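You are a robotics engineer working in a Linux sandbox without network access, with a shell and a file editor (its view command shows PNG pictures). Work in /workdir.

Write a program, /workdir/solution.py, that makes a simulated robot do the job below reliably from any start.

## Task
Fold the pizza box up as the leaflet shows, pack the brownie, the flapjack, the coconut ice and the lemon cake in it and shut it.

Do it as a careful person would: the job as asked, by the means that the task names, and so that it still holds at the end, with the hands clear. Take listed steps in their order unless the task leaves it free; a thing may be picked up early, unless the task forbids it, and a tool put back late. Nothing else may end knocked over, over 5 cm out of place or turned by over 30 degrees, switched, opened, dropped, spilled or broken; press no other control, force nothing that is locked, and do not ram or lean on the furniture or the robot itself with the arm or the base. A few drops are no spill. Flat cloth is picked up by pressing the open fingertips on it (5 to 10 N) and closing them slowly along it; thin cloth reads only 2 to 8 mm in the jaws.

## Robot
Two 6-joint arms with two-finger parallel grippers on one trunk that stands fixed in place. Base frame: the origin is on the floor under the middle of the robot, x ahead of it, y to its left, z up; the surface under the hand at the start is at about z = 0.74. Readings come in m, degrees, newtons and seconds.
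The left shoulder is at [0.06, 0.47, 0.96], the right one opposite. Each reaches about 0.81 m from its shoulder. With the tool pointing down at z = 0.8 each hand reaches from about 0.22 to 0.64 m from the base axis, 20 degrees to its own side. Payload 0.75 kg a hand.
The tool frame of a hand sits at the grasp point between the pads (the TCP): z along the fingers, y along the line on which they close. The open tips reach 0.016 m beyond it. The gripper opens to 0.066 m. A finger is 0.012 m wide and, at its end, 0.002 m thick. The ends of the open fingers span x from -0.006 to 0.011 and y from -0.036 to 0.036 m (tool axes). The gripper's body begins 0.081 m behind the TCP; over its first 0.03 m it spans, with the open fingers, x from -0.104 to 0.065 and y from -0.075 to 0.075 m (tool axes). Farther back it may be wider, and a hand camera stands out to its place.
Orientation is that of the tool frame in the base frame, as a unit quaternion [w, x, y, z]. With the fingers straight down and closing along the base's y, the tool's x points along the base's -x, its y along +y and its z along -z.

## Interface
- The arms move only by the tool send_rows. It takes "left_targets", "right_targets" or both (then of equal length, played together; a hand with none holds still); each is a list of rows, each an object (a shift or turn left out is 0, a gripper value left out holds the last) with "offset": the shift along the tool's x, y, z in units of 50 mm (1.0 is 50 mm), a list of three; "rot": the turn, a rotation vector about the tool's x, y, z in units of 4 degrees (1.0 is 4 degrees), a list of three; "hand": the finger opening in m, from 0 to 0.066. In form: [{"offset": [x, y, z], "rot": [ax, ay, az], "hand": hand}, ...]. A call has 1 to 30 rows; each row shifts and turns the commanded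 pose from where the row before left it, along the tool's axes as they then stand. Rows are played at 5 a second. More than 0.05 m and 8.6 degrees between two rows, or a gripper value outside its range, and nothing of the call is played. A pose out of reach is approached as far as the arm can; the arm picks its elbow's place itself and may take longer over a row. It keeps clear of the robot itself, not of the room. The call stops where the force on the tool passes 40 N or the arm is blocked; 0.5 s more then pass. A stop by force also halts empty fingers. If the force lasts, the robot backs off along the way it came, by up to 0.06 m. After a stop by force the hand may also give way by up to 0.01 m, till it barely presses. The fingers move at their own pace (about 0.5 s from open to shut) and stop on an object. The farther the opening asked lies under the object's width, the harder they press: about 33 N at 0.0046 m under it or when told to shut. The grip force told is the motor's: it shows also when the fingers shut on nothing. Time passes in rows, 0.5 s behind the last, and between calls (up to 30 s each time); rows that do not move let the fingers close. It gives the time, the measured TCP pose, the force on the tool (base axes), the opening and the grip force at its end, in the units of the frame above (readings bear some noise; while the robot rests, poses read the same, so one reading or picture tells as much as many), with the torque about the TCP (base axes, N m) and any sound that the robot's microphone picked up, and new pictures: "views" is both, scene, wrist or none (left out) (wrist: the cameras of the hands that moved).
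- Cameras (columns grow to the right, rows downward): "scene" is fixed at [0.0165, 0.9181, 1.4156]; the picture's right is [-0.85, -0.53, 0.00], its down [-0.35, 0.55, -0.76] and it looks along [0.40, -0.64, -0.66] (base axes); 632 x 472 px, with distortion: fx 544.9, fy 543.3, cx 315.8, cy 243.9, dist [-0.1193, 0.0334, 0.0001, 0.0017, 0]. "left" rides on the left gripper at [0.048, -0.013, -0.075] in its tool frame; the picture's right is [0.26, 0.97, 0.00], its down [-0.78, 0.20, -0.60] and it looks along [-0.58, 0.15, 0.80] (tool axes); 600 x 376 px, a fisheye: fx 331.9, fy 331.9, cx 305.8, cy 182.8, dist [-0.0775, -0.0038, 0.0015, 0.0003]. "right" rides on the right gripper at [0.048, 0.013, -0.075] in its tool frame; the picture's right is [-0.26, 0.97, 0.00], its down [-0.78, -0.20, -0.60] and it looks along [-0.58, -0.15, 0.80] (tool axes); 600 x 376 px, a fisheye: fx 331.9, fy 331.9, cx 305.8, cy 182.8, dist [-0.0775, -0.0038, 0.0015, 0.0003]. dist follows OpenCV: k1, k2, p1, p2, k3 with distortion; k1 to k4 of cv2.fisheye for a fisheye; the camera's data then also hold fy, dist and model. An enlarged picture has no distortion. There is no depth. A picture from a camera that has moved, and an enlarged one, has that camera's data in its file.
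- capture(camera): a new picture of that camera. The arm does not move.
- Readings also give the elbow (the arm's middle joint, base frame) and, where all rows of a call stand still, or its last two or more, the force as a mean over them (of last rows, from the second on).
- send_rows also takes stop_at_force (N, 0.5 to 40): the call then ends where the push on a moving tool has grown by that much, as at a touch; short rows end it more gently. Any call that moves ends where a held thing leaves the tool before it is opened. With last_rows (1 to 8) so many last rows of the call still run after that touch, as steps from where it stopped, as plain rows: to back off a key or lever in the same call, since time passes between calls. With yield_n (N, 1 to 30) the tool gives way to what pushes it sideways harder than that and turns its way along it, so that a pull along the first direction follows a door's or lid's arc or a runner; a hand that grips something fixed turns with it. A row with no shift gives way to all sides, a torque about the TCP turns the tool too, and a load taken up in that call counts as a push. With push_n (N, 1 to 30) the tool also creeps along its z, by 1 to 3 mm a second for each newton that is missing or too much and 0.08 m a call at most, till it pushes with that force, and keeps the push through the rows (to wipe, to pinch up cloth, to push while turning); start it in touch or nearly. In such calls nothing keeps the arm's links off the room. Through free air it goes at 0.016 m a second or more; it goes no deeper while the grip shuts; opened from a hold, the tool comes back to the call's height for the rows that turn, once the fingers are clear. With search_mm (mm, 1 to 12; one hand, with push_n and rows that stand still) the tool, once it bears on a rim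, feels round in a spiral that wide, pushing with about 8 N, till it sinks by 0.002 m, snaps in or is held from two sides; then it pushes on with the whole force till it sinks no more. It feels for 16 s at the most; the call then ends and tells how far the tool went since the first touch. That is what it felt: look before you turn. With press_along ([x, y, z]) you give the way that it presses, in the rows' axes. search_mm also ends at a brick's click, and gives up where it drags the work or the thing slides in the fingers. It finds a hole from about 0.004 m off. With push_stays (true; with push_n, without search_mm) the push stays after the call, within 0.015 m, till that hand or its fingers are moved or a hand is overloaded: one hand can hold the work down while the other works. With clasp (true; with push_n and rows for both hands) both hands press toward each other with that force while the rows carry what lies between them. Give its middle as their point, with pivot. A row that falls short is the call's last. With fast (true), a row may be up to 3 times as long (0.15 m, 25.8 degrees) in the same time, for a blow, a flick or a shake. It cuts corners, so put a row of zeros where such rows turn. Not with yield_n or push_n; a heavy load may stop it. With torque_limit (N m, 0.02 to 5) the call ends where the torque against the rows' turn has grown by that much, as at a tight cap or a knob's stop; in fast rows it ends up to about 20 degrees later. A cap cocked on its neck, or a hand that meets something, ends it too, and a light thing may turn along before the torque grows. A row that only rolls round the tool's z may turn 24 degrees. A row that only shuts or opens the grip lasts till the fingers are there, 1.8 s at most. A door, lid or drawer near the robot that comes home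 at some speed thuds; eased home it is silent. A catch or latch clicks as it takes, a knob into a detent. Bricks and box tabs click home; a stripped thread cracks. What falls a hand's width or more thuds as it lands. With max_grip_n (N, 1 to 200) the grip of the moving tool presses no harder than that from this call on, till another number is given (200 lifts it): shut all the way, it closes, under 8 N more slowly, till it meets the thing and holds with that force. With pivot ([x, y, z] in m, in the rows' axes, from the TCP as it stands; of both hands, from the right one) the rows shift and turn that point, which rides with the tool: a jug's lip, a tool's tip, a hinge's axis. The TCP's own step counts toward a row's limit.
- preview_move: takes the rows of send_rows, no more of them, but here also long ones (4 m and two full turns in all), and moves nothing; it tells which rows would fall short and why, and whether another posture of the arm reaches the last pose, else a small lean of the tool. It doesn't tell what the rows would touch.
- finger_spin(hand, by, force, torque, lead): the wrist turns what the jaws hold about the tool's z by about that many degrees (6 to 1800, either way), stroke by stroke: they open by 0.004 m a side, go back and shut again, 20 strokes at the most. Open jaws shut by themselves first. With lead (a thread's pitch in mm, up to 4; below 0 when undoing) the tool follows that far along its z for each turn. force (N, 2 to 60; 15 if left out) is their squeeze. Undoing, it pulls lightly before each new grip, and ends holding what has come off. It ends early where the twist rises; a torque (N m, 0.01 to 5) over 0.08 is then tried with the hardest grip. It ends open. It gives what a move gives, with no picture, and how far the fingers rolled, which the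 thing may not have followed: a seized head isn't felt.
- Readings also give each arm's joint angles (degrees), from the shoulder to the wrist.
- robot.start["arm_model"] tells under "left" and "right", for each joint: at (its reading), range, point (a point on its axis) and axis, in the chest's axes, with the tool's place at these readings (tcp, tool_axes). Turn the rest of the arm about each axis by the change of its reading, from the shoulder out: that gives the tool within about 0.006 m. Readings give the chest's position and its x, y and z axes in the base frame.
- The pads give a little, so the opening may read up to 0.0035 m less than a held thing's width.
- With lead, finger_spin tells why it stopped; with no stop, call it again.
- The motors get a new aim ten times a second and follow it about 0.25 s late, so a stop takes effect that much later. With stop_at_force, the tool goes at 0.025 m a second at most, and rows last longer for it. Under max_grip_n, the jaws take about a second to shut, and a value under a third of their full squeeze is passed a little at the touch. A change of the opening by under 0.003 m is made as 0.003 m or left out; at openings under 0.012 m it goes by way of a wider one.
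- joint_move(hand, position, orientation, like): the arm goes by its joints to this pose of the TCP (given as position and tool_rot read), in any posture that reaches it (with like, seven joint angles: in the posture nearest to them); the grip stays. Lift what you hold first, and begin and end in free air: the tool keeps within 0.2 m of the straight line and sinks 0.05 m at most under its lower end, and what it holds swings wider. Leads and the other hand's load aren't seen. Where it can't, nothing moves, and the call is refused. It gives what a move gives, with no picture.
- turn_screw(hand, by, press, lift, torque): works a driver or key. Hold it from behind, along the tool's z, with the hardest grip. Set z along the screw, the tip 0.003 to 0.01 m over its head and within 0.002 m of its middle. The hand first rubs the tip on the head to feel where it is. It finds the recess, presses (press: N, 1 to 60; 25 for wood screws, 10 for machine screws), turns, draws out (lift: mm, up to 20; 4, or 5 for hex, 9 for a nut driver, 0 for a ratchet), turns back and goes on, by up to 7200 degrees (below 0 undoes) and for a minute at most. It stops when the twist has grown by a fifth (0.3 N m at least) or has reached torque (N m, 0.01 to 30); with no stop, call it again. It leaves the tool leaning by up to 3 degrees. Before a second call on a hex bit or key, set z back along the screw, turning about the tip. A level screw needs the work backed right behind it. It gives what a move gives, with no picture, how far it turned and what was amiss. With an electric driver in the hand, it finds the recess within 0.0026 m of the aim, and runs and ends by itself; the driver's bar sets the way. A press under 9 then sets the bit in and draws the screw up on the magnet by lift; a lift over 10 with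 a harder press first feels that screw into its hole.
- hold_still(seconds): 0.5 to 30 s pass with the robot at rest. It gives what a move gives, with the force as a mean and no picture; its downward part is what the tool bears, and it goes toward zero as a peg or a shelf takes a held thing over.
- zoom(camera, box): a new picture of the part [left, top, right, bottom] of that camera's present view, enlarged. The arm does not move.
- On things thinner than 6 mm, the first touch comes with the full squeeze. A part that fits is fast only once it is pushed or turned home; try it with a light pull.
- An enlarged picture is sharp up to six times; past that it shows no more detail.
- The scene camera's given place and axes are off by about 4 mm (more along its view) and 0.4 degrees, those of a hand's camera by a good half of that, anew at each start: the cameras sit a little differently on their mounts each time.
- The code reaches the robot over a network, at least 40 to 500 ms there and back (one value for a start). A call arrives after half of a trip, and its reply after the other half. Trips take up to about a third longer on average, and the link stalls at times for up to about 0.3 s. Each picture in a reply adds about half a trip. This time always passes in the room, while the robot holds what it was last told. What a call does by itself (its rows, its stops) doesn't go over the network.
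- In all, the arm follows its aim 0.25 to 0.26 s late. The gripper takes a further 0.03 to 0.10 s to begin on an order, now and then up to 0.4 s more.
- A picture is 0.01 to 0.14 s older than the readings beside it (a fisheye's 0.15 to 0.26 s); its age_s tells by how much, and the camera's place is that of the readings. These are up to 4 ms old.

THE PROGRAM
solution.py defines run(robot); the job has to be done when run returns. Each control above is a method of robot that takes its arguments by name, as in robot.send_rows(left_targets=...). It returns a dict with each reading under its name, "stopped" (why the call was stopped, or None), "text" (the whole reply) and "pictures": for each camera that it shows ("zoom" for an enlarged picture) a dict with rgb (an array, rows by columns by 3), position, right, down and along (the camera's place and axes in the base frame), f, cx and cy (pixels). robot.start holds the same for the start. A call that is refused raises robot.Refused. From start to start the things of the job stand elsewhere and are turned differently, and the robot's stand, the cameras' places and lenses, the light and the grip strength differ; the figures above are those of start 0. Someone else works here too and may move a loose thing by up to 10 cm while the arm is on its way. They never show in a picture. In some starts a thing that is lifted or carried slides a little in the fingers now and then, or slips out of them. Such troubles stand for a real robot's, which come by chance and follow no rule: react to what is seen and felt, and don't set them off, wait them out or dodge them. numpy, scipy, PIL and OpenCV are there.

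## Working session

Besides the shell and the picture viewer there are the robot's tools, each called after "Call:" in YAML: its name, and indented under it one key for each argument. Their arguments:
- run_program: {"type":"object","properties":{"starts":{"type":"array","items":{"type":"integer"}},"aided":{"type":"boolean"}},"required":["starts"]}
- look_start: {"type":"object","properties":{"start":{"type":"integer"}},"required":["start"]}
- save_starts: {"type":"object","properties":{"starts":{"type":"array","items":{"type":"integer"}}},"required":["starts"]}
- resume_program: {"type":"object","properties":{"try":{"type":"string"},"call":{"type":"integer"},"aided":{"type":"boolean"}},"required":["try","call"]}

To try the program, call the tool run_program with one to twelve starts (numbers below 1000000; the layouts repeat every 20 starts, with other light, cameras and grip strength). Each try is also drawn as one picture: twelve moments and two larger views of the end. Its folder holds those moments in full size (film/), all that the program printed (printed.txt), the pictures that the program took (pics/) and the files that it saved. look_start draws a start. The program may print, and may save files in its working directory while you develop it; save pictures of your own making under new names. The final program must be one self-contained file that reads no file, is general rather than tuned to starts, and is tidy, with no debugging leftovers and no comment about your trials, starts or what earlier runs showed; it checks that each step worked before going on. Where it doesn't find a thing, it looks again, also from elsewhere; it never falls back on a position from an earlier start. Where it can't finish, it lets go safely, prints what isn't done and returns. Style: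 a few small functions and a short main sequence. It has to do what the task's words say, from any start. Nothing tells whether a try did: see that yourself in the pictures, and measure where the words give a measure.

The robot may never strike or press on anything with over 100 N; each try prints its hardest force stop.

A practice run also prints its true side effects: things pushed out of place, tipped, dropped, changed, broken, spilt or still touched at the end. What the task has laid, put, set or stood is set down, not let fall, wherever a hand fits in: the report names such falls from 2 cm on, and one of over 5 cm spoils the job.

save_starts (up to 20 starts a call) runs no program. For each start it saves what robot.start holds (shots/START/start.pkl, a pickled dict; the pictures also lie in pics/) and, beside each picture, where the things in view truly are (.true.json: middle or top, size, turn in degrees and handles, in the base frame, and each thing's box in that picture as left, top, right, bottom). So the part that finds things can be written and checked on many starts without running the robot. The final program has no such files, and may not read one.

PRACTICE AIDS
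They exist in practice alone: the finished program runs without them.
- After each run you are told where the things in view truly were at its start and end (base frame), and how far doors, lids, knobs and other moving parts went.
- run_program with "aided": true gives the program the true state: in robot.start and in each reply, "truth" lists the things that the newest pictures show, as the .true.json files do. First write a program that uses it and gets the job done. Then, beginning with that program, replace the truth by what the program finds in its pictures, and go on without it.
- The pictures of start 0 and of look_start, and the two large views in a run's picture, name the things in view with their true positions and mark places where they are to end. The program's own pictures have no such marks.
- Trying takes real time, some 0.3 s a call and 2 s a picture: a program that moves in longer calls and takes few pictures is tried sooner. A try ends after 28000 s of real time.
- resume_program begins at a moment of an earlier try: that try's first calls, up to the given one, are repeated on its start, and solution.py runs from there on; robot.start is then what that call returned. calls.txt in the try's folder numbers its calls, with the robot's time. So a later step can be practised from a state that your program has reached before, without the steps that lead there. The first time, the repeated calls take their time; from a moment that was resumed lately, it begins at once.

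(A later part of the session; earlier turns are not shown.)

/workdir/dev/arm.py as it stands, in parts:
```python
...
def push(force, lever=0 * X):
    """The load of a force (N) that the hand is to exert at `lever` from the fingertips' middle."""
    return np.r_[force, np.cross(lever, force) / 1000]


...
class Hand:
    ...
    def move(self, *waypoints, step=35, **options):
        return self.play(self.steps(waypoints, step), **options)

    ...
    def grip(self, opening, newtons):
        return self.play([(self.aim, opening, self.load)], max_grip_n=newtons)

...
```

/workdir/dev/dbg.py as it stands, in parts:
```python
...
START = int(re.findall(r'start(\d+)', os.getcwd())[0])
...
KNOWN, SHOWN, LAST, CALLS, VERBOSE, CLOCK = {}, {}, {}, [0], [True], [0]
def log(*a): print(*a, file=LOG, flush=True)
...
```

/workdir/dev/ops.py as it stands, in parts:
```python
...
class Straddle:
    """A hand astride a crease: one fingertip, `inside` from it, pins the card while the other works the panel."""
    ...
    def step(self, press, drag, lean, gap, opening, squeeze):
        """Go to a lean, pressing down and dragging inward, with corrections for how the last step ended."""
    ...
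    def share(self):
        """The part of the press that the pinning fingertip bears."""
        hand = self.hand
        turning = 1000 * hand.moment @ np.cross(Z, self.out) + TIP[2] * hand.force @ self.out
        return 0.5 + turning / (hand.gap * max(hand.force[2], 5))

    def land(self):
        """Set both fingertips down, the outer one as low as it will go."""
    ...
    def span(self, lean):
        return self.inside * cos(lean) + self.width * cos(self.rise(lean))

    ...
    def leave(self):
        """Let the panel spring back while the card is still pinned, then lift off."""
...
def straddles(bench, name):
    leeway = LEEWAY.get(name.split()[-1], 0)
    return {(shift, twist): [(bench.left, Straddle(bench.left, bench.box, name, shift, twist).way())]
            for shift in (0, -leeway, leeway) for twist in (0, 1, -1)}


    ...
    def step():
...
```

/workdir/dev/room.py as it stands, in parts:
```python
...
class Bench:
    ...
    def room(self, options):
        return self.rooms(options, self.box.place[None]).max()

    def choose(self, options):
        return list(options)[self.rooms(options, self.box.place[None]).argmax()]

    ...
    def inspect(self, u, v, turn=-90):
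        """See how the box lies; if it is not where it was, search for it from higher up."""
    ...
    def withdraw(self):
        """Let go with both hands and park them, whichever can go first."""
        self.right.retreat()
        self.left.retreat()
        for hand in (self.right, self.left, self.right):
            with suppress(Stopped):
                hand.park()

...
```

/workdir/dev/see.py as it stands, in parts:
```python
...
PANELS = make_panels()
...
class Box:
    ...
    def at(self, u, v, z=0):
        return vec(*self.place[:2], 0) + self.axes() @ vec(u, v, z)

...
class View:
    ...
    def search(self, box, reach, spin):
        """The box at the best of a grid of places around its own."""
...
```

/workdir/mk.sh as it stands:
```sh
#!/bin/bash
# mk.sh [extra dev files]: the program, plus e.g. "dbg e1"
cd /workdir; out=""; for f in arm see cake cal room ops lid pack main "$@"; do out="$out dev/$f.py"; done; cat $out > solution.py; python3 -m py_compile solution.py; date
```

```bash
cd /workdir && t(){ grep -A2 -B1 -m1 -E "REACH $2 " runs/063_start$1/log.txt | grep -v STOPPED | sed 's/ M[-0-9,]* a[-0-9,]*//' | cut -c1-150; }; t 7 252; t 7 255; t 16 204; t 12 322; t 15 315; t 1 572; t 3 533; t 1 702; grep -h -A3 "far front ear" runs/063_start13/log.txt | head -3; tail -22 runs/063_start13/log.txt | head -12 | cut -c1-110; grep -h " room" runs/063_start16/log.txt | tail -1;  grep -h " room" runs/063_start12/log.txt | tail -1; grep -h "  cal " runs/063_start{16,7}/log.txt | grep -v place | cut -d'[' -f2-
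```

```text
l#251 @261,89,22 e1,1,-1 F0,0,1 g65.9/0
  REACH 252 ["w 6 (row 6: the arm would meet the robot's body; short by 0.003 m and 1.0 degrees)"]
l#253 @261,91,2 e-1,1,0 F0,2,1 g65.9/0
l#254 @262,89,2 e0,2,0 F-1,7,16 g65.9/0
  REACH 255 ["w 1 (row 1: the arm would meet the robot's body; short by 0.004 m and 1.0 degrees)"]
l#256 @262,90,2 e0,0,0 F-1,0,2 g65.9/0
l#203 @260,76,9 e0,1,0 F-2,3,3 g66.0/0
  REACH 204 ["w 3 (row 3: the arm would meet the robot's body; short by 0.004 m and 1.0 degrees)"]
l#205 @260,77,2 e0,0,0 F1,0,-1 g66.0/0
l#321 @205,155,110 e1,0,1 F2,-2,0 g36.0/0
  REACH 322 ["w 1 (row 1: the arm would meet the robot's body; short by 0.003 m and 0.0 degrees)"]
l#323 @205,155,84 e-1,1,-2 F0,0,-1 g36.0/0
r#314 @344,37,4 e2,0,-1 F-3,-6,20 g0.0/26 [328,233,-16]
  REACH 315 ["w 1 (row 1: the arm would meet the robot's body; short by 0.02 m and 0.0 degrees)"]
l#316 @211,127,78 e-1,0,0 F-1,2,0 g35.7/0
r#571 @297,68,56 e-3,-1,0 F1,-1,14 g0.0/25
  REACH 572 ["ow 3 (row 3: the arm would meet the robot's body; short by 0.007 m and 1.0 degrees)"]
r#573 @294,68,56 e0,0,0 F-1,-1,2 g0.0/24 I=118 T=62
r#532 @294,61,56 e-2,-1,0 F2,-2,25 g0.0/18 I=119
  REACH 533 ["ow 2 (row 2: the arm would meet the robot's body; short by 0.003 m and 1.0 degrees)"]
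r#534 @292,60,56 e0,0,0 F-1,-1,2 g0.0/18 [356,144,-2]
  seen 701 [350,137,13] e4,-5,-1 n160,4 F=52(+59) T=31(+86) I=80(+72) NS=81(-18) nf=82(-34) nb=97(-29) FS=82 fw=88 ff=82(+5) fb=97
  REACH 702 ["w 11 (row 11: the arm would meet the robot's body; short by 0.007 m and 2.0 degrees)"]
l#703 @170,381,129 e0,1,0 F1,0,1 g65.9/0
-- far front ear
l#275 @359,63,125 e-1,0,-1 F3,-4,-1 M-2,4 a-1,-1 g66.1/0
l#276 @359,63,125 e-2,0,0 F0,-2,0 M-6,-2 a0,0 g66.1/0
  room 5 8 
l#278 @280,410,270 e-1,-3,1 F2,-1,1 M-6,-5 a0,1 g66.1/0
l#279 @358,64,125 e-2,-3,-1 F-2,4,0 M6,3 a1,1 g66.1/0
l#280 @358,64,125 e-2,-4,-1 F-2,4,0 M6,1 a-1,0 g66.1/0
  seen 281 [413,153,-4] e-4,3,1 n138,1 NS=83 nf=82 nb=98 FS=81 ff=-1 fb=98
  room 6 9 
l#282 @280,410,270 e-3,-2,2 F2,0,0 M-2,-2 a0,-1 g66.1/0
l#283 @358,64,125 e-4,0,-2 F-2,3,0 M1,2 a-2,1 g66.1/0
l#284 @358,64,125 e-3,0,-2 F-2,2,0 M-2,4 a-1,0 g66.1/0
  seen 285 [413,153,-4] e-5,3,0 n136,1 NS=83 nf=82 nb=98(+4) FS=81 ff=-1 fb=98
  room 6 9 
l#286 @280,410,270 e-1,-2,1 F2,-1,1 M-3,-5 a-1,1 g66.1/0
  room 7 30 [-55,0]
  room 10 34 
-0.6 -0.2 -0.3  2.8  1.6 -2.5] [ 0.6 -0.6  0.7 -1.3 -0.2 -4.8]
 0.4 -0.  -0.2 -0.3 -2.3  6. ] [ 1.9  1.6 -1.6 -7.1 -0.1 -2.6]
```

```bash
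cd /workdir && f(){ sed 's/ M[-0-9,]* a/ a/; s/(left hand).*//' | cut -c1-90; }; awk '/--- fold_sides/{f=1} f' runs/063_start10/log.txt | sed -n 8,21p | f; grep -B14 -m1 'reached 9 ' runs/063_start10/log.txt | f;  grep -B14 -m1 'reached 19 ' runs/063_start10/log.txt | f; grep -h "  cal " runs/063_start10/log.txt | grep -v place | cut -d'[' -f2-
```

```text
  room 20 11 [0,0]
l#70 @480,156,113 e-1,0,-1 F-3,2,0 a-1,-1 g66.1/0
l#71 @480,156,9 e-1,-2,-1 F-4,2,1 a2,1 g66.1/0
l#72 @480,156,9 e1,0,0 F-4,2,1 a1,1 g66.1/0
l#73 @480,156,1 e4,-1,1 F-2,-1,18 a8,-11 g65.2/0
l#74 @478,155,1 e4,0,2 F3,-5,15 a14,-16 g59.9/1 [378,117,21]
l#75 @478,155,1 e4,0,2 F3,-6,14 a12,-19 g58.0/7
l#76 @476,154,1 e6,1,2 F5,-3,26 a11,-22 g58.0/7
l#77 @476,154,3 e5,1,1 F10,5,30 a-3,-6 g57.6/10 FS=2
l#78 @476,154,4 e2,0,0 F12,8,32 a-21,9 g57.4/16 [376,113,23]
  STOP 79 stopped in row 1 
  STOPPED the left arm was held up
l#80 @473,151,6 e1,1,0 F-2,2,0 a2,0 g57.1/0 [365,107,22]
  reached 4 from 0
l#103 @440,137,125 e4,4,0 F-2,2,0 a1,4 g66.1/0
l#104 @440,137,125 e4,4,0 F-3,2,-1 a1,4 g66.1/0
  seen 105 [350,98,24] e2,-1,0 n104,1 
  room 20 -3 [0,0]
l#106 @451,141,113 e1,0,0 F-2,3,0 a1,1 g66.1/0
l#107 @451,141,9 e2,0,0 F-2,3,1 a-1,0 g66.1/0
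l#108 @451,141,1 e4,0,1 F-5,1,18 a9,-10 g65.2/0
l#109 @449,140,1 e4,1,2 F2,-5,17 a12,-16 g59.8/1 [351,98,24]
l#110 @449,140,1 e3,0,2 F1,-4,16 a14,-17 g58.0/7
l#111 @447,139,1 e5,1,2 F9,-4,22 a11,-22 g58.0/7
l#112 @447,139,3 e3,2,1 F13,2,27 a-3,-10 g57.8/9 FS=3 [350,97,25]
l#113 @447,139,4 e-2,0,0 F13,8,30 a-14,8 g57.4/16 [346,94,26]
l#114 @447,139,6 e-7,-1,-2 F13,7,31 a-27,28 g57.2/16 FS=5 [342,89,27]
l#115 @446,139,10 e-10,-2,-4 F11,6,32 a-40,38 g50.4/0 FS=1 [341,89,27]
  reached 9 from 0
l#180 @404,111,113 e-1,-3,2 F-3,3,0 a0,2 g66.1/0
l#181 @404,111,9 e-3,-3,-2 F0,-1,1 a1,0 g66.1/0
l#182 @404,111,9 e0,2,-1 F0,-1,-2 a5,4 g66.1/0
l#183 @404,111,1 e2,1,1 F-7,2,18 a9,-9 g65.2/0
l#184 @404,111,1 e3,1,1 F1,-6,19 a15,-16 g66.1/0
l#185 @402,110,1 e2,1,2 F3,-2,14 a12,-16 g59.9/0
l#186 @402,110,1 e1,1,2 F4,-3,15 a11,-17 g59.2/8
l#187 @400,109,2 e3,2,1 F4,-1,28 a9,-16 g59.0/7
l#188 @400,109,3 e2,3,0 F7,5,30 a0,-2 g58.7/10
l#189 @400,109,4 e-17,-10,-1 F10,5,25 a-16,25 g53.8/5 [283,49,27]
l#190 @398,108,8 e-15,-8,-2 F4,-2,27 a-19,27 g53.1/16 FS=5 [283,48,27]
l#191 @397,107,11 e-17,-8,-4 F10,4,30 a-34,45 g52.9/16 FS=7 [282,46,28]
l#192 @396,107,14 e-19,-9,-6 F10,2,32 a-46,60 g52.7/16 FS=11 [281,42,30]
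l#193 @396,106,17 e-22,-9,-8 F5,1,32 a-54,64 g46.3/0 FS=0
  reached 19 from 0
-0.5  0.  -0.3  1.1  0.3  1.4] [ 0.9  0.  -0.1 -1.9 -0.8 -3.6]
```

```bash
cd /workdir && for n in 9 18 1; do awk '/--- lock_front/{f=1} f' runs/063_start$n/log.txt | awk '/  seen/{s=$0} /  room/{f=1; print s} f' | sed 's/ M[-0-9,]* a[-0-9,]*//; s/(left hand).*//' | cut -c1-120 | sed -n '1p;4,12p'; done
```

```text
  seen 542 [348,149,0] e6,-3,0 n116,0 F=47 T=4(-4) I=75(+5) NS=84 nf=81 nb=97 FS=75 ff=80 fb=97
l#544 @384,10,108 e1,-1,3 F2,0,1 g51.8/0
l#545 @384,48,60 e-1,-2,2 F2,-5,5 g48.7/0 F=68 I=100 NS=81 nf=85 ff=107 [348,150,0]
l#546 @384,72,53 e-1,-4,1 F0,-6,11 g42.5/0 F=87 NS=86 nf=109 FS=92 ff=139
l#547 @384,68,58 e-1,-1,1 F-2,3,3 g40.1/0 F=69 T=7 I=103 NS=84 nf=86 FS=83 ff=96 [348,159,0]
l#548 @384,64,36 e2,-6,19 F-7,7,28 g29.3/4 F=64 I=112 NS=90 nf=88 FS=90 ff=88 B=-3 [350,155,0 tilt3]
l#549 @384,68,58 e-1,1,-1 F-2,4,0 g41.8/0 F=62 I=110 NS=88 FS=88 B=0 [348,160,0]
l#550 @384,64,36 e3,-2,18 F-10,11,31 g30.0/8 I=113 NS=90 FS=90 B=-2 [351,152,0 tilt1]
l#551 @384,68,58 e-1,-1,-2 F0,0,1 g39.6/1 F=54 I=106 NS=84 nf=83 FS=84 ff=83 B=-0 [349,159,0]
l#552 @384,64,36 e1,1,-9 F0,-1,2 g26.4/1 F=8 I=112 nf=81 FS=80 ff=61 [347,193,1]
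  seen 534 [353,143,0] e1,0,-1 n103,0 F=51 T=6(-6) I=75(+6) NS=83(-5) nf=82 nb=97(-7) FS=78 ff=80 fb=97
l#536 @383,12,108 e-1,0,-2 F0,-1,2 g52.2/0
l#537 @383,44,60 e-2,-3,2 F2,-4,5 g49.0/0 nf=87 F=69 T=8 NS=81 I=98 ff=102 [353,144,0]
l#538 @384,68,53 e-2,-2,0 F2,-6,11 g42.3/0 nf=102 F=88 NS=86 ff=131 FS=92
l#539 @384,64,58 e-1,2,-1 F-4,6,7 g40.6/1 nf=87 F=75 NS=84 I=102 ff=87 FS=84 [354,153,0]
l#540 @383,60,36 e2,4,9 F-9,10,25 g31.8/10 nf=89 F=82 T=6 NS=90 I=121 ff=89 FS=90 [356,149,-1]
l#541 @384,64,58 e0,3,-6 F-2,3,-1 g39.2/1 F=80 T=9 I=114 [355,148,-1 tilt2]
l#542 @383,60,36 e4,3,9 F-8,8,24 g33.9/12 T=6 I=120 [359,148,-1]
l#543 @384,64,58 e-2,3,-8 F-1,1,-2 g40.9/1 F=78 T=8 I=113 [356,150,-1 tilt1]
l#544 @383,60,36 e2,4,10 F-10,10,26 g36.0/12 T=6 I=118 [359,149,-1]
  seen 553 [338,168,9] e6,-8,-1 n54,2 F=50 I=69 NS=80(-5) nf=82 nb=97(-6) FS=77 ff=81 fb=98
l#555 @393,23,108 e-2,2,-3 F1,-2,1 g51.7/0
l#556 @387,67,60 e-1,-4,4 F2,-4,7 g48.3/0 I=100 T=3 ff=109 nf=98 F=74
l#557 @383,91,53 e-1,-4,4 F2,-7,11 g43.7/0 FS=92 I=98 T=5 ff=136 NS=88 nf=123 F=92
l#558 @384,87,58 e0,0,3 F-2,2,6 g40.3/0 FS=81 I=101 ff=87 NS=81 nf=87 F=80 [338,170,9]
l#559 @385,83,36 e3,4,-7 F0,-1,6 g33.6/7 FS=86 I=129 T=11 ff=90 NS=86 nf=90 F=90 [342,165,9]
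l#560 @385,78,20 e4,3,3 F-2,4,12 g22.1/9 I=126 T=32 [343,164,8]
l#561 @385,78,20 e4,0,-1 F0,0,5 g14.1/15 I=124 T=46 [342,164,8]
l#562 @385,77,19 e3,0,-1 F0,0,5 g8.4/19 FS=88 T=56 NS=88 [341,167,9]
l#563 @385,77,19 e3,0,-1 F-2,1,6 g8.8/8 I=120 T=59
```

```bash
cd /workdir && cat > dev/e_s1.py <<'E'

TRIALS = {18: [('far side', 5, 24, 200), ('near side', 5, 15, 200), ('inner', 5, 24, 200), ('far wing', 5, 24, 200), ('near wing', 5, 15, 200)],
          8: [('far side', 5, 30, 200), ('near side', 5, 24, 20), ('inner', 5, 30, 200), ('far wing', 5, 30, 200), ('near wing', 5, 24, 20)],
          2: [('far side', 5, 18, 14), ('near side', 5, 24, 200), ('inner', 5, 18, 200), ('far wing', 5, 18, 14), ('near wing', 5, 24, 200)]}
def trials(bench):
    box, hand = bench.box, bench.left
    for name, inside, P, G in TRIALS[START]:
        log('--', name, inside, P, G)
        _, (u, v), outward, _ = PANELS[name]
        try:
            bench.inspect(u, v, -90 * (outward % 180 == 0))
            s = Straddle(hand, box, name, *bench.choose(straddles(bench, name)))
            s.inside = inside
            s.land()
            s.step(P, 0, s.lean, 62, 60, 6)
            hand.grip(48, 6)
            s.inside = 1
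            s.step(P, 0, s.lean, s.width + 2, s.width - 10, G)
            for lean in (0, 4, 9, 15, 22, 30, 38):
                s.step(P, 0, lean, hand.gap, s.width - 10, G)
                if hand.gap < s.width - 8: break
            s.leave()
        except Stopped:
            bench.withdraw()
STEPS, UPTO = (survey, trials), 'trials'
E
./mk.sh dbg e_s1
```

```text
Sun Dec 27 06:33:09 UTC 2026
```

Call:
run_program:
  starts: [18,8,2]
  aided: true

```text
start 18: the program ran to its end; ended at 225 s after 156 calls; force stops 2, the hardest at 40 N; side effects: none; picture: runs/064_start18/film.png
truly, at the start (base frame, m): pizza box middle [0.392, 0.191, 0.741], turned 3.0 degrees; brownie middle [0.499, -0.299, 0.759], turned -117.0 degrees; pizza box inside top [0.392, 0.192, 0.743], turned 3.0 degrees; flapjack middle [0.537, -0.222, 0.759], turned -115.0 degrees; coconut ice middle [0.409, -0.255, 0.759], turned -113.0 degrees; lemon cake middle [0.448, -0.178, 0.759], turned -116.0 degrees; pizza box left front ear middle [0.285, 0.068, 0.741], turned to -0.0 degrees (shut 90.0, open 0.0); square cake slab middle [0.473, -0.238, 0.744], turned -116.0 degrees; pizza box front wall middle [0.397, 0.074, 0.741], turned to -0.0 degrees (shut 90.0, open 0.0); pizza box wall top middle [0.398, 0.045, 0.741], turned to -0.0 degrees (shut 90.0, open 0.0); pizza box left side middle [0.28, 0.186, 0.741], turned to 0.0 degrees (shut 90.0, open 0.0); pizza box inner wall middle [0.399, 0.016, 0.741], turned to 0.0 degrees (shut 90.0, open 0.0); pizza box right front ear middle [0.509, 0.078, 0.741], turned to -0.0 degrees (shut 90.0, open 0.0); pizza box left back ear middle [0.275, 0.302, 0.741], turned to 0.0 degrees (shut 90.0, open 0.0);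 pizza box right side middle [0.504, 0.196, 0.741], turned to 0.0 degrees (shut 90.0, open 0.0); pizza box back wall middle [0.386, 0.308, 0.741], turned to -0.0 degrees (shut 90.0, open 0.0)
truly, at the end (base frame, m): pizza box middle [0.394, 0.194, 0.742], turned 3.0 degrees; brownie middle [0.499, -0.299, 0.759], turned -117.0 degrees; pizza box inside top [0.394, 0.196, 0.743], turned 3.0 degrees; flapjack middle [0.537, -0.222, 0.759], turned -115.0 degrees; coconut ice middle [0.409, -0.255, 0.759], turned -113.0 degrees; lemon cake middle [0.448, -0.178, 0.759], turned -116.0 degrees; pizza box left lid wing middle [0.28, 0.421, 0.742], turned to 0.2 degrees (shut 90.0, open 0.0); pizza box lid middle [0.382, 0.423, 0.741], turned to 0.1 degrees (shut 90.0, open 0.0); pizza box left back ear middle [0.276, 0.304, 0.742], turned to 0.4 degrees (shut 90.0, open 0.0); pizza box back wall middle [0.388, 0.311, 0.742], turned to -0.2 degrees (shut 90.0, open 0.0); pizza box lid flap middle [0.376, 0.53, 0.742], turned to 0.2 degrees (shut 90.0, open 0.0); square cake slab middle [0.473, -0.238, 0.744], turned -116.0 degrees; pizza box right lid wing middle [0.483, 0.432, 0.743], turned to 4.1 degrees (shut 90.0, open 0.0); pizza box left side middle [0.282, 0.188, 0.742], turned to 0.1 degrees (shut 90.0, open 0.0); pizza box right back ear middle [0.5, 0.317, 0.742], turned to 0.2 degrees (shut 90.0, open 0.0); pizza box right side middle [0.506, 0.2, 0.742], turned to 0.0 degrees (shut 90.0, open 0.0)
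truly, parts that move: pizza box left front ear turns from 90 (shut) to 0 (open) degrees: -0 at the start, -0 to 0.5 on the way, 0.5 at the end; pizza box front wall turns from 90 (shut) to 0 (open) degrees: -0 at the start, -0.4 to 1 on the way, -0.1 at the end; pizza box wall top turns from 90 (shut) to 0 (open) degrees: -0 at the start, -0.1 to 4.9 on the way, 0.4 at the end; pizza box left side turns from 90 (shut) to 0 (open) degrees: 0 at the start, 0 to 10.9 on the way, 0.1 at the end; pizza box inner wall turns from 90 (shut) to 0 (open) degrees: 0 at the start, -0.3 to 12.5 on the way, -0.3 at the end; pizza box right front ear turns from 90 (shut) to 0 (open) degrees: -0 at the start, -0 to 0.3 on the way, 0.2 at the end; pizza box left back ear turns from 90 (shut) to 0 (open) degrees: 0 at the start, 0 to 0.5 on the way, 0.4 at the end; pizza box right side turns from 90 (shut) to 0 (open) degrees: 0 at the start, 0 to 0.2 on the way, 0 at the end

start 8: the program ran to its end; ended at 183 s after 128 calls; force stops 1, the hardest at 40 N; side effects: none; picture: runs/064_start8/film.png
truly, at the start (base frame, m): pizza box middle [0.421, 0.142, 0.741], turned 13.0 degrees; brownie middle [0.452, -0.242, 0.759], turned 157.0 degrees; pizza box inside top [0.421, 0.144, 0.743], turned 13.0 degrees; flapjack middle [0.531, -0.275, 0.759], turned 158.0 degrees; coconut ice middle [0.49, -0.15, 0.759], turned 161.0 degrees; lemon cake middle [0.57, -0.183, 0.759], turned 157.0 degrees; square cake slab middle [0.511, -0.212, 0.744], turned 157.0 degrees; pizza box left side middle [0.312, 0.116, 0.741], turned to 0.0 degrees (shut 90.0, open 0.0); pizza box left back ear middle [0.286, 0.23, 0.741], turned to 0.0 degrees (shut 90.0, open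 0.0); pizza box inner wall middle [0.461, -0.028, 0.741], turned to 0.0 degrees (shut 90.0, open 0.0); pizza box left front ear middle [0.339, 0.002, 0.741], turned to -0.0 degrees (shut 90.0, open 0.0); pizza box back wall middle [0.395, 0.256, 0.741], turned to -0.0 degrees (shut 90.0, open 0.0); pizza box wall top middle [0.454, 0.0, 0.741], turned to -0.0 degrees (shut 90.0, open 0.0); pizza box front wall middle [0.448, 0.028, 0.741], turned to -0.0 degrees (shut 90.0, open 0.0); pizza box right side middle [0.531, 0.167, 0.741], turned to 0.0 degrees (shut 90.0, open 0.0); pizza box left lid wing middle [0.269, 0.345, 0.741], turned to 0.0 degrees (shut 90.0, open 0.0)
truly, at the end (base frame, m): pizza box middle [0.409, 0.138, 0.742], turned 14.0 degrees; brownie middle [0.452, -0.242, 0.759], turned 157.0 degrees; pizza box inside top [0.409, 0.139, 0.743], turned 14.0 degrees; flapjack middle [0.531, -0.275, 0.759], turned 158.0 degrees; coconut ice middle [0.49, -0.15, 0.759], turned 161.0 degrees; lemon cake middle [0.57, -0.183, 0.759], turned 157.0 degrees; pizza box lid flap middle [0.33, 0.465, 0.742], turned to 0.3 degrees (shut 90.0, open 0.0); pizza box left lid wing middle [0.255, 0.34, 0.742], turned to 0.0 degrees (shut 90.0, open 0.0); pizza box lid middle [0.355, 0.36, 0.741], turned to 0.1 degrees (shut 90.0, open 0.0); pizza box right lid wing middle [0.453, 0.388, 0.742], turned to 0.9 degrees (shut 90.0, open 0.0); pizza box left back ear middle [0.273, 0.225, 0.742], turned to 0.1 degrees (shut 90.0, open 0.0); pizza box back wall middle [0.382, 0.252, 0.742], turned to -0.1 degrees (shut 90.0, open 0.0); pizza box right back ear middle [0.491, 0.277, 0.742], turned to 0.4 degrees (shut 90.0, open 0.0); square cake slab middle [0.511,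 -0.212, 0.744], turned 157.0 degrees; pizza box left side middle [0.3, 0.111, 0.742], turned to 0.9 degrees (shut 90.0, open 0.0); pizza box right side middle [0.518, 0.164, 0.742], turned to 0.1 degrees (shut 90.0, open 0.0)
truly, parts that move: pizza box left side turns from 90 (shut) to 0 (open) degrees: 0 at the start, 0 to 2.9 on the way, 0.9 at the end; pizza box left back ear turns from 90 (shut) to 0 (open) degrees: 0 at the start, 0 to 0.1 on the way, 0.1 at the end; pizza box inner wall turns from 90 (shut) to 0 (open) degrees: 0 at the start, 0 to 0 on the way, -0 at the end; pizza box left front ear turns from 90 (shut) to 0 (open) degrees: -0 at the start, -0 to 0.3 on the way, 0.3 at the end; pizza box back wall turns from 90 (shut) to 0 (open) degrees: -0 at the start, -0.1 to 0.3 on the way, -0.1 at the end; pizza box wall top turns from 90 (shut) to 0 (open) degrees: -0 at the start, -0 to -0 on the way, -0 at the end; pizza box front wall turns from 90 (shut) to 0 (open) degrees: -0 at the start, -0 to 0.4 on the way, 0.3 at the end; pizza box right side turns from 90 (shut) to 0 (open) degrees: 0 at the start, 0 to 5.9 on the way, 0.1 at the end

start 2: the program ran to its end; ended at 179 s after 109 calls; force stops 0; side effects: none; picture: runs/064_start2/film.png
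truly, at the start (base frame, m): pizza box middle [0.401, 0.159, 0.742], turned -8.0 degrees; brownie middle [0.351, -0.092, 0.759], turned 58.0 degrees; pizza box inside top [0.401, 0.161, 0.743], turned -8.0 degrees; flapjack middle [0.306, -0.165, 0.759], turned 60.0 degrees; coconut ice middle [0.436, -0.144, 0.759], turned 62.0 degrees; lemon cake middle [0.391, -0.218, 0.759], turned 59.0 degrees; square cake slab middle [0.371, -0.155, 0.744], turned 59.0 degrees; pizza box inner wall middle [0.378, -0.014, 0.742], turned to 0.0 degrees (shut 90.0, open 0.0); pizza box left front ear middle [0.274, 0.058, 0.742], turned to 0.0 degrees (shut 90.0, open 0.0); pizza box wall top middle [0.382, 0.015, 0.742], turned to -0.0 degrees (shut 90.0, open 0.0); pizza box left side middle [0.29, 0.174, 0.742], turned to -0.0 degrees (shut 90.0, open 0.0); pizza box front wall middle [0.386, 0.043, 0.742], turned to -0.0 degrees (shut 90.0, open 0.0); pizza box right front ear middle [0.497, 0.028, 0.742], turned to 0.0 degrees (shut 90.0, open 0.0); pizza box left back ear middle [0.306, 0.29, 0.742], turned to 0.0 degrees (shut 90.0, open 0.0); pizza box back wall middle [0.417, 0.276, 0.742], turned to 0.0 degrees (shut 90.0, open 0.0); pizza box right side middle [0.512, 0.145, 0.742], turned to 0.0 degrees (shut 90.0, open 0.0)
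truly, at the end (base frame, m): pizza box middle [0.403, 0.16, 0.741], turned -8.0 degrees; brownie middle [0.351, -0.092, 0.759], turned 58.0 degrees; pizza box inside top [0.403, 0.162, 0.743], turned -8.0 degrees; flapjack middle [0.306, -0.165, 0.759], turned 60.0 degrees; coconut ice middle [0.436, -0.144, 0.759], turned 62.0 degrees; lemon cake middle [0.391, -0.218, 0.759], turned 59.0 degrees; pizza box left lid wing middle [0.333, 0.405, 0.742], turned to 0.0 degrees (shut 90.0, open 0.0); pizza box left back ear middle [0.308, 0.291, 0.742], turned to 0.1 degrees (shut 90.0, open 0.0); pizza box lid middle [0.434, 0.388, 0.741], turned to 0.0 degrees (shut 90.0, open 0.0); pizza box lid flap middle [0.448, 0.494, 0.741], turned to 0.0 degrees (shut 90.0, open 0.0); square cake slab middle [0.371, -0.155, 0.744], turned 59.0 degrees; pizza box back wall middle [0.419, 0.277, 0.741], turned to -0.0 degrees (shut 90.0, open 0.0); feeding bottle middle [0.44, -0.68, 0.793], turned -90.0 degrees; pizza box left side middle [0.292, 0.175, 0.742], turned to 0.1 degrees (shut 90.0, open 0.0); pizza box right lid wing middle [0.535, 0.377, 0.742], turned to 0.0 degrees (shut 90.0, open 0.0); pizza box right back ear middle [0.53, 0.261, 0.742], turned to 0.1 degrees (shut 90.0, open 0.0)
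truly, parts that move: pizza box inner wall turns from 90 (shut) to 0 (open) degrees: 0 at the start, 0 to 0.1 on the way, 0 at the end; pizza box left front ear turns from 90 (shut) to 0 (open) degrees: 0 at the start, 0 to 0.3 on the way, 0.3 at the end; pizza box wall top turns from 90 (shut) to 0 (open) degrees: -0 at the start, -0 to 0.1 on the way, 0.1 at the end; pizza box left side turns from 90 (shut) to 0 (open) degrees: -0 at the start, -0 to 11.4 on the way, 0.1 at the end; pizza box front wall turns from 90 (shut) to 0 (open) degrees: -0 at the start, -0 to 0.7 on the way, 0.2 at the end; pizza box right front ear turns from 90 (shut) to 0 (open) degrees: 0 at the start, 0 to 0.2 on the way, 0.2 at the end; pizza box left back ear turns from 90 (shut) to 0 (open) degrees: 0 at the start, 0 to 0.1 on the way, 0.1 at the end; pizza box back wall turns from 90 (shut) to 0 (open) degrees: 0 at the start, 0 to 0.2 on the way, -0 at the end
```

```bash
cd /workdir && cat > tr.sh <<'E'
#!/usr/bin/env python3
"""tr.sh [starts]: one line per crease: gap/squeeze:Fz:angle for each loaded step (env R, S)"""
import sys,re,os,glob
run=os.environ.get('R') or sorted(os.listdir('/workdir/runs'))[-1][:3]
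for d in sorted(glob.glob(f'/workdir/runs/{run}_start*')):
    n=d.split('start')[1]
    if sys.argv[1:] and n not in sys.argv[1:]: continue
    out,on=f'#{n}',False
    for l in open(d+'/log.txt'):
        l=l.strip()
        if l.startswith('-- '): on=bool(re.search(os.environ.get('S','.'),l)); out+='\n'+l[3:]+':' if on else ''
        if not on: continue
        m=re.match(r'l#\d+ @\S+ e(\S+) F(\S+) .* g(\S+)/(\d+)(.*)',l)
        if m:
            F=[int(x) for x in m[2].split(',')]; a=re.findall(r'(NS|FS|I|fw|nw|fl|F)=(-?\d+)',m[5])
            if F[2]>8 and float(m[3])<64: out+=f' {float(m[3]):.0f}/{m[4]}'+(f':{F[2]}' if os.environ.get('V') else '')
            if a: out+='>'+','.join(x[1] for x in a)
        elif l.startswith('STOP '): out+=' STOP'+(re.findall(r'at (\d+) N',l) or ['slip'])[0]
        elif l.startswith('REACH'): out+=' GUARD'
        elif l.startswith('reached'): out+=' |'
        elif l.startswith('seen'): out+=' '+re.search(r'\[.*?\]',l)[0]
    print(out)
E
chmod +x tr.sh; V=1 ./tr.sh
```

```text
#18
far side 5 24 200: [392,191,3] 60/0:21 54/7:23 STOP40
near side 5 15 200: [388,191,3] 59/0:20 54/4:19 46/13:16 46/14:18>4 46/12:15>8 46/12:14>11 41/0:11>0 | 40/0:20
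inner 5 24 200: [394,191,3] [394,191,3] 60/0:20 57/5:20 51/16:32 51/15:16>3 51/15:21>6 51/14:24>9 51/13:24>12 44/0:24>-0 |
far wing 5 24 200: [395,195,3] 63/0:21 60/0:24 55/5:26 42/20:22>2 42/19:20>5 42/19:21>9 42/17:23>14 41/15:24>19 33/0:22>4 |
near wing 5 15 200: [394,194,3] STOP40
#2
far side 5 18 14: [401,159,-8] 60/0:17 54/7:18 54/13:18 54/12:19>2 54/12:17>6 54/13:18>12 41/0:18>0 | 41/0:9
near side 5 24 200: [401,159,-8] 61/2:24 56/6:25 48/24:26 48/24:24>4 48/20:24>8 48/19:24>11 42/0:22>0 | 40/0:20
inner 5 18 200: [403,160,-8]
far wing 5 18 14:
#8
far side 5 30 200: [421,142,13] 60/0:24 55/7:30 46/13:26 46/13:29>4 46/13:31>6 41/0:28>0 |
near side 5 24 20: [411,140,13] 60/2:26 55/5:26 55/18:26 54/19:22>3 43/0:21>1 | 42/0:16
inner 5 30 200: [409,139,13]
far wing 5 30 200: [409,139,13] 60/1:30 53/5:32 STOP40
near wing 5 24 20: [409,138,14] GUARD
```

```bash
cd /workdir && cat > dev/e_s1.py <<'E'

V = dict(deep=(26, 4, 13, 0), fast=(0, 4, 13, 1), both=(26, 4, 13, 1), deep7=(26, 7, 17, 0), fast7=(0, 7, 17, 1), both7=(26, 7, 17, 1))
TRIALS = {18: 'deep fast both deep7 fast7 both7', 4: 'fast both deep fast7 both7 deep7', 10: 'both deep fast both7 deep7 fast7'}
def trials(bench):
    box, hand, todo = bench.box, bench.left, TRIALS[START].split() * 2
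    for name in ('far side', 'near side', 'far wing', 'inner', 'near wing') * 2:
        _, (u, v), outward, _ = PANELS[name]
        if KNOWN.get(name, 0) > 1.5 or bench.room(straddles(bench, name)) < 8: continue
        key = todo.pop(0); deep, D, G, fast = V[key]
        log('--', name, key)
        try:
            bench.inspect(u, v, -90 * (outward % 180 == 0))
            s = Straddle(hand, box, name, *bench.choose(straddles(bench, name)))
            s.land()
            s.step(20, 0, s.lean, 62, 60, 6)
            hand.grip(54, 6)
            log('  share', round(s.share(), 2))
            if deep:
                p, R, g, _ = s.at(s.lean, hand.gap, 54)
                hand.move((p, R, g, push(-deep * Z, s.out * 0.35 * hand.gap)))
                log('  share', round(s.share(), 2))
                hand.grip(54, 10)
                s.wanted = hand.force
            s.step(27, D / 2, s.lean + 0.7, hand.gap, hand.gap - 6, 0.8 * G)
            s.step(27, D, 0, hand.gap, hand.gap - 7, G)
            if fast:
                g = hand.gap - s.span(0); s.lean = 28
                hand.move(*[s.at(l, g + s.span(l), g + s.span(l) - 7) for l in (7, 14, 21, 28)], step=30)
            else:
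                for lean in (4, 9, 15, 21, 28):
                    g = hand.gap
                    s.step(27, D, lean, g - 0.5, g - 7, G)
                    if hand.gap < g - 4.5: break
            s.leave()
        except Stopped:
            bench.withdraw()
STEPS, UPTO = (survey, trials), 'trials'
E
sed -i "s/        elif l.startswith('reached')/        elif l.startswith('share'): out+=' s'+l[6:]\n        elif l.startswith('reached')/" tr.sh; ./mk.sh dbg e_s1
```

```text
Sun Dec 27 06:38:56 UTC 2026
```

Call:
run_program:
  starts: [18,4,10]
  aided: true

```text
start 18: the program ran to its end; ended at 352 s after 235 calls; force stops 2, the hardest at 40 N; side effects: none; picture: runs/065_start18/film.png
truly, at the start (base frame, m): pizza box middle [0.392, 0.191, 0.741], turned 3.0 degrees; brownie middle [0.499, -0.299, 0.759], turned -117.0 degrees; pizza box inside top [0.392, 0.192, 0.743], turned 3.0 degrees; flapjack middle [0.537, -0.222, 0.759], turned -115.0 degrees; coconut ice middle [0.409, -0.255, 0.759], turned -113.0 degrees; lemon cake middle [0.448, -0.178, 0.759], turned -116.0 degrees; pizza box left front ear middle [0.285, 0.068, 0.741], turned to -0.0 degrees (shut 90.0, open 0.0); square cake slab middle [0.473, -0.238, 0.744], turned -116.0 degrees; pizza box front wall middle [0.397, 0.074, 0.741], turned to -0.0 degrees (shut 90.0, open 0.0); pizza box wall top middle [0.398, 0.045, 0.741], turned to -0.0 degrees (shut 90.0, open 0.0); pizza box left side middle [0.28, 0.186, 0.741], turned to 0.0 degrees (shut 90.0, open 0.0); pizza box inner wall middle [0.399, 0.016, 0.741], turned to 0.0 degrees (shut 90.0, open 0.0); pizza box right front ear middle [0.509, 0.078, 0.741], turned to -0.0 degrees (shut 90.0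, open 0.0); pizza box left back ear middle [0.275, 0.302, 0.741], turned to 0.0 degrees (shut 90.0, open 0.0); pizza box right side middle [0.504, 0.196, 0.741], turned to 0.0 degrees (shut 90.0, open 0.0); pizza box back wall middle [0.386, 0.308, 0.741], turned to -0.0 degrees (shut 90.0, open 0.0)
truly, at the end (base frame, m): pizza box middle [0.413, 0.198, 0.742], turned -3.0 degrees; brownie middle [0.499, -0.299, 0.759], turned -117.0 degrees; pizza box inside top [0.413, 0.2, 0.743], turned -3.0 degrees; flapjack middle [0.537, -0.222, 0.759], turned -115.0 degrees; coconut ice middle [0.409, -0.255, 0.759], turned -113.0 degrees; lemon cake middle [0.448, -0.178, 0.759], turned -116.0 degrees; pizza box left lid wing middle [0.324, 0.436, 0.746], turned to 14.2 degrees (shut 90.0, open 0.0); pizza box left back ear middle [0.308, 0.32, 0.747], turned to 0.0 degrees (shut 90.0, open 0.0); pizza box lid middle [0.425, 0.427, 0.741], turned to 0.1 degrees (shut 90.0, open 0.0); pizza box back wall middle [0.419, 0.315, 0.742], turned to -0.1 degrees (shut 90.0, open 0.0); square cake slab middle [0.473, -0.238, 0.744], turned -116.0 degrees; pizza box lid flap middle [0.43, 0.535, 0.742], turned to 0.3 degrees (shut 90.0, open 0.0); pizza box left side middle [0.302, 0.204, 0.747], turned to 13.0 degrees (shut 90.0, open 0.0); pizza box right lid wing middle [0.526, 0.426, 0.745], turned to 11.2 degrees (shut 90.0, open 0.0); pizza box right back ear middle [0.531, 0.309, 0.743], turned to 0.9 degrees (shut 90.0, open 0.0); pizza box left front ear middle [0.296, 0.086, 0.747], turned to 0.0 degrees (shut 90.0, open 0.0)
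truly, parts that move: pizza box left front ear turns from 90 (shut) to 0 (open) degrees: -0 at the start, -0 to -0 on the way, 0 at the end; pizza box front wall turns from 90 (shut) to 0 (open) degrees: -0 at the start, -0.4 to 0.7 on the way, 0.4 at the end; pizza box wall top turns from 90 (shut) to 0 (open) degrees: -0 at the start, -1 to 1.6 on the way, -0.8 at the end; pizza box left side turns from 90 (shut) to 0 (open) degrees: 0 at the start, 0 to 34.3 on the way, 13 at the end; pizza box inner wall turns from 90 (shut) to 0 (open) degrees: 0 at the start, -0.3 to 19.5 on the way, 5.4 at the end; pizza box right front ear turns from 90 (shut) to 0 (open) degrees: -0 at the start, -0 to 0.4 on the way, 0.4 at the end; pizza box left back ear turns from 90 (shut) to 0 (open) degrees: 0 at the start, 0 to 0.1 on the way, 0 at the end; pizza box right side turns from 90 (shut) to 0 (open) degrees: 0 at the start, 0 to 13.1 on the way, 1.1 at the end

start 4: the program ran to its end; ended at 237 s after 144 calls; force stops 0; side effects: none; picture: runs/065_start4/film.png
truly, at the start (base frame, m): pizza box middle [0.412, 0.158, 0.741], turned -8.0 degrees; brownie middle [0.534, -0.253, 0.759], turned -173.0 degrees; pizza box inside top [0.412, 0.159, 0.743], turned -8.0 degrees; flapjack middle [0.619, -0.243, 0.759], turned -172.0 degrees; coconut ice middle [0.522, -0.154, 0.759], turned -170.0 degrees; lemon cake middle [0.607, -0.143, 0.759], turned -173.0 degrees; pizza box left front ear middle [0.284, 0.057, 0.741], turned to -0.0 degrees (shut 90.0, open 0.0); pizza box front wall middle [0.395, 0.041, 0.741], turned to -0.0 degrees (shut 90.0, open 0.0); pizza box wall top middle [0.391, 0.013, 0.741], turned to -0.0 degrees (shut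 90.0, open 0.0); pizza box inner wall middle [0.387, -0.015, 0.741], turned to 0.0 degrees (shut 90.0, open 0.0); pizza box left side middle [0.301, 0.174, 0.741], turned to 0.0 degrees (shut 90.0, open 0.0); square cake slab middle [0.57, -0.198, 0.744], turned -173.0 degrees; pizza box right front ear middle [0.506, 0.025, 0.741], turned to -0.0 degrees (shut 90.0, open 0.0); pizza box right side middle [0.523, 0.141, 0.741], turned to 0.0 degrees (shut 90.0, open 0.0); pizza box left back ear middle [0.318, 0.289, 0.741], turned to 0.0 degrees (shut 90.0, open 0.0); pizza box back wall middle [0.429, 0.274, 0.741], turned to -0.0 degrees (shut 90.0, open 0.0)
truly, at the end (base frame, m): pizza box middle [0.421, 0.155, 0.742], turned -12.0 degrees; brownie middle [0.534, -0.253, 0.759], turned -173.0 degrees; pizza box inside top [0.421, 0.157, 0.743], turned -12.0 degrees; flapjack middle [0.619, -0.243, 0.759], turned -172.0 degrees; coconut ice middle [0.522, -0.154, 0.759], turned -170.0 degrees; lemon cake middle [0.607, -0.143, 0.759], turned -173.0 degrees; pizza box left lid wing middle [0.368, 0.403, 0.748], turned to 18.4 degrees (shut 90.0, open 0.0); pizza box left back ear middle [0.334, 0.292, 0.742], turned to 0.1 degrees (shut 90.0, open 0.0); pizza box lid middle [0.467, 0.38, 0.741], turned to 0.1 degrees (shut 90.0, open 0.0); pizza box back wall middle [0.444, 0.27, 0.742], turned to -0.1 degrees (shut 90.0, open 0.0); pizza box lid flap middle [0.488, 0.485, 0.742], turned to 0.2 degrees (shut 90.0, open 0.0); pizza box left side middle [0.311, 0.178, 0.742], turned to 1.6 degrees (shut 90.0, open 0.0); pizza box right lid wing middle [0.567, 0.363, 0.744], turned to 5.9 degrees (shut 90.0, open 0.0); square cake slab middle [0.57, -0.198,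 0.744], turned -173.0 degrees; pizza box right back ear middle [0.554, 0.247, 0.742], turned to 0.3 degrees (shut 90.0, open 0.0); pizza box left front ear middle [0.288, 0.062, 0.742], turned to 0.2 degrees (shut 90.0, open 0.0)
truly, parts that move: pizza box left front ear turns from 90 (shut) to 0 (open) degrees: -0 at the start, -0 to 0.2 on the way, 0.2 at the end; pizza box front wall turns from 90 (shut) to 0 (open) degrees: -0 at the start, -0 to 0.4 on the way, 0.1 at the end; pizza box wall top turns from 90 (shut) to 0 (open) degrees: -0 at the start, -0.1 to -0 on the way, -0.1 at the end; pizza box inner wall turns from 90 (shut) to 0 (open) degrees: 0 at the start, 0 to 0 on the way, -0 at the end; pizza box left side turns from 90 (shut) to 0 (open) degrees: 0 at the start, 0 to 3.6 on the way, 1.6 at the end; pizza box right front ear turns from 90 (shut) to 0 (open) degrees: -0 at the start, -0 to 0.2 on the way, 0.2 at the end; pizza box right side turns from 90 (shut) to 0 (open) degrees: 0 at the start, 0 to 3.3 on the way, 0.4 at the end; pizza box left back ear turns from 90 (shut) to 0 (open) degrees: 0 at the start, 0 to 0.1 on the way, 0.1 at the end

start 10: the program ran to its end; ended at 224 s after 150 calls; force stops 2, the hardest at 40 N; side effects: none; picture: runs/065_start10/film.png
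truly, at the start (base frame, m): pizza box middle [0.377, 0.117, 0.741], turned 21.0 degrees; brownie middle [0.372, -0.147, 0.759], turned 108.0 degrees; pizza box inside top [0.376, 0.118, 0.743], turned 21.0 degrees; flapjack middle [0.4, -0.228, 0.759], turned 110.0 degrees; coconut ice middle [0.467, -0.115, 0.759], turned 112.0 degrees; lemon cake middle [0.495, -0.197, 0.759], turned 109.0 degrees; pizza box right side middle [0.482, 0.157, 0.741], turned to 0.0 degrees (shut 90.0, open 0.0); pizza box back wall middle [0.335, 0.226, 0.741], turned to -0.0 degrees (shut 90.0, open 0.0); pizza box right back ear middle [0.439, 0.266, 0.741], turned to 0.0 degrees (shut 90.0, open 0.0); pizza box left side middle [0.273, 0.076, 0.741], turned to 0.0 degrees (shut 90.0, open 0.0); pizza box front wall middle [0.42, 0.007, 0.741], turned to -0.0 degrees (shut 90.0, open 0.0); square cake slab middle [0.434, -0.172, 0.744], turned 108.0 degrees; pizza box left back ear middle [0.23, 0.185, 0.741], turned to 0.0 degrees (shut 90.0, open 0.0); pizza box right front ear middle [0.524, 0.048, 0.741], turned to -0.0 degrees (shut 90.0, open 0.0); pizza box wall top middle [0.43, -0.02, 0.741], turned to -0.0 degrees (shut 90.0, open 0.0); pizza box left front ear middle [0.315, -0.034, 0.741], turned to -0.0 degrees (shut 90.0, open 0.0)
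truly, at the end (base frame, m): pizza box middle [0.328, 0.079, 0.741], turned 25.0 degrees; brownie middle [0.376, -0.165, 0.759], turned 112.0 degrees; pizza box inside top [0.327, 0.08, 0.743], turned 25.0 degrees; flapjack middle [0.408, -0.244, 0.759], turned 113.0 degrees; coconut ice middle [0.468, -0.127, 0.759], turned 116.0 degrees; lemon cake middle [0.501, -0.206, 0.759], turned 113.0 degrees; pizza box right lid wing middle [0.322, 0.332, 0.742], turned to 0.5 degrees (shut 90.0, open 0.0); pizza box lid flap middle [0.186, 0.384, 0.742], turned to 0.1 degrees (shut 90.0, open 0.0); pizza box lid middle [0.231, 0.286, 0.742], turned to -0.0 degrees (shut 90.0, open 0.0); pizza box right back ear middle [0.38, 0.232, 0.742], turned to 0.6 degrees (shut 90.0, open 0.0); square cake slab middle [0.438, -0.186, 0.744], turned 113.0 degrees; pizza box left lid wing middle [0.137, 0.247, 0.742], turned to 0.1 degrees (shut 90.0, open 0.0); feeding bottle middle [0.44, -0.68, 0.793], turned -90.0 degrees; pizza box back wall middle [0.278, 0.185, 0.742], turned to 0.0 degrees (shut 90.0, open 0.0); pizza box left front ear middle [0.276, -0.075, 0.742], turned to 0.3 degrees (shut 90.0, open 0.0); pizza box left back ear middle [0.177, 0.137, 0.742], turned to 0.3 degrees (shut 90.0, open 0.0)
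truly, parts that move: pizza box right side turns from 90 (shut) to 0 (open) degrees: 0 at the start, 0 to 3.1 on the way, 0.3 at the end; pizza box back wall turns from 90 (shut) to 0 (open) degrees: -0 at the start, -0.1 to 0.1 on the way, 0 at the end; pizza box right back ear turns from 90 (shut) to 0 (open) degrees: 0 at the start, 0 to 0.6 on the way, 0.6 at the end; pizza box left side turns from 90 (shut) to 0 (open) degrees: 0 at the start, 0 to 6.9 on the way, 0.3 at the end; pizza box front wall turns from 90 (shut) to 0 (open) degrees: -0 at the start, -0 to 0.8 on the way, 0.3 at the end; pizza box left back ear turns from 90 (shut) to 0 (open) degrees: 0 at the start, 0 to 0.3 on the way, 0.3 at the end; pizza box right front ear turns from 90 (shut) to 0 (open) degrees: -0 at the start, -0 to 0.6 on the way, 0.6 at the end; pizza box wall top turns from 90 (shut) to 0 (open) degrees: -0 at the start, -0 to 0.4 on the way, 0.4 at the end
```

```bash
cd /workdir && V=1 ./tr.sh
```

```text
#10
far side both: [377,117,21] 62/9:16 62/8:15 s1.13 55/3:15 s-0.09 55/2:16 50/1:19>2 50/13:24 STOP40
near side deep: [360,107,23] 61/2:25 60/7:24 s1.04 55/0:27 s-0.07 55/0:28 51/8:28>3 51/12:21 51/12:25>7 46/0:27>0 | 44/0:10
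far wing fast: [365,108,22] 62/12:14 62/7:14 s1.05 62/9:28 62/13:24>4 50/0:33>0 | 51/0:16
far side both7: [366,108,22] 60/1:16 59/7:17 s1.09 56/3:16>0 s-0.03 56/2:16 50/0:19 47/12:26>2 STOP40>0
near side deep7: [328,79,25] GUARD
#18
far side deep: [392,191,3] 61/0:18 59/7:17 s0.99 59/6:18 s0.52 59/9:19 58/10:22 58/13:22>4 58/12:26>8 58/11:27>13 52/0:26>0 |
near side fast: [390,191,2] 62/4:23 62/4:24 s1.03 62/10:26 62/12:26>3 53/0:29>1 | 54/0:23
far wing both: [399,187,-2] 60/3:19 60/7:18 s1.01 60/7:17 s1.1 60/10:17 60/11:27 60/14:25>3 51/0:30>1 | 50/0:11
inner deep7: [399,187,-2] [399,187,-2] 61/1:18 59/7:17 s1.08 56/4:17 s-0.14 56/4:17 51/4:21 50/26:25>2 50/25:27>6 50/16:26>10 46/10:28>15 46/15:29>20 36/0:30>5 | 38/0:18
near wing fast7: [408,201,-5] 60/1:16 60/7:17 s1.11 59/15:24 59/25:28>4 STOP40>14
far side both7: [411,201,-5] 64/0:21 60/0:17 60/6:16 s1.14 60/6:16 s0.4 58/9:16 58/15:23 STOP40
near side deep: [405,202,-5] 61/4:20 61/5:21 s1.02 58/4:31 s0.1 57/8:38 56/10:31 56/13:27>5 56/12:27>9 56/12:27>14 55/13:26>21 55/11:29>27 52/9:27>34 | 52/8:20>13
far wing fast: [408,202,-5] 63/0:21 60/0:18 60/7:18 s1.06 60/10:25 59/12:25>5 46/0:28>11 | 49/0:10
#4
far side fast: [412,158,-8] 60/1:18 59/7:18 s0.91 59/10:26 58/13:25>3 47/0:32>0 | 50/0:10
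near side both: [414,155,-8] 60/2:23 60/7:25 s1.1 60/7:32 s0.67 58/9:36 58/8:28 58/12:25>4 48/0:28>2 | 48/0:22
far wing deep: [421,154,-11] 60/1:19 60/7:20 s1.05 60/6:15 s0.88 60/10:16 60/10:26 59/13:26>3 59/12:27>9 59/10:28>15 58/10:24>24 52/0:27>6 |
near wing fast7: [419,155,-11] 60/0:19 59/7:21 s1.08 59/13:25 59/16:23>4 54/14:32>43 | 52/7:16>18
```

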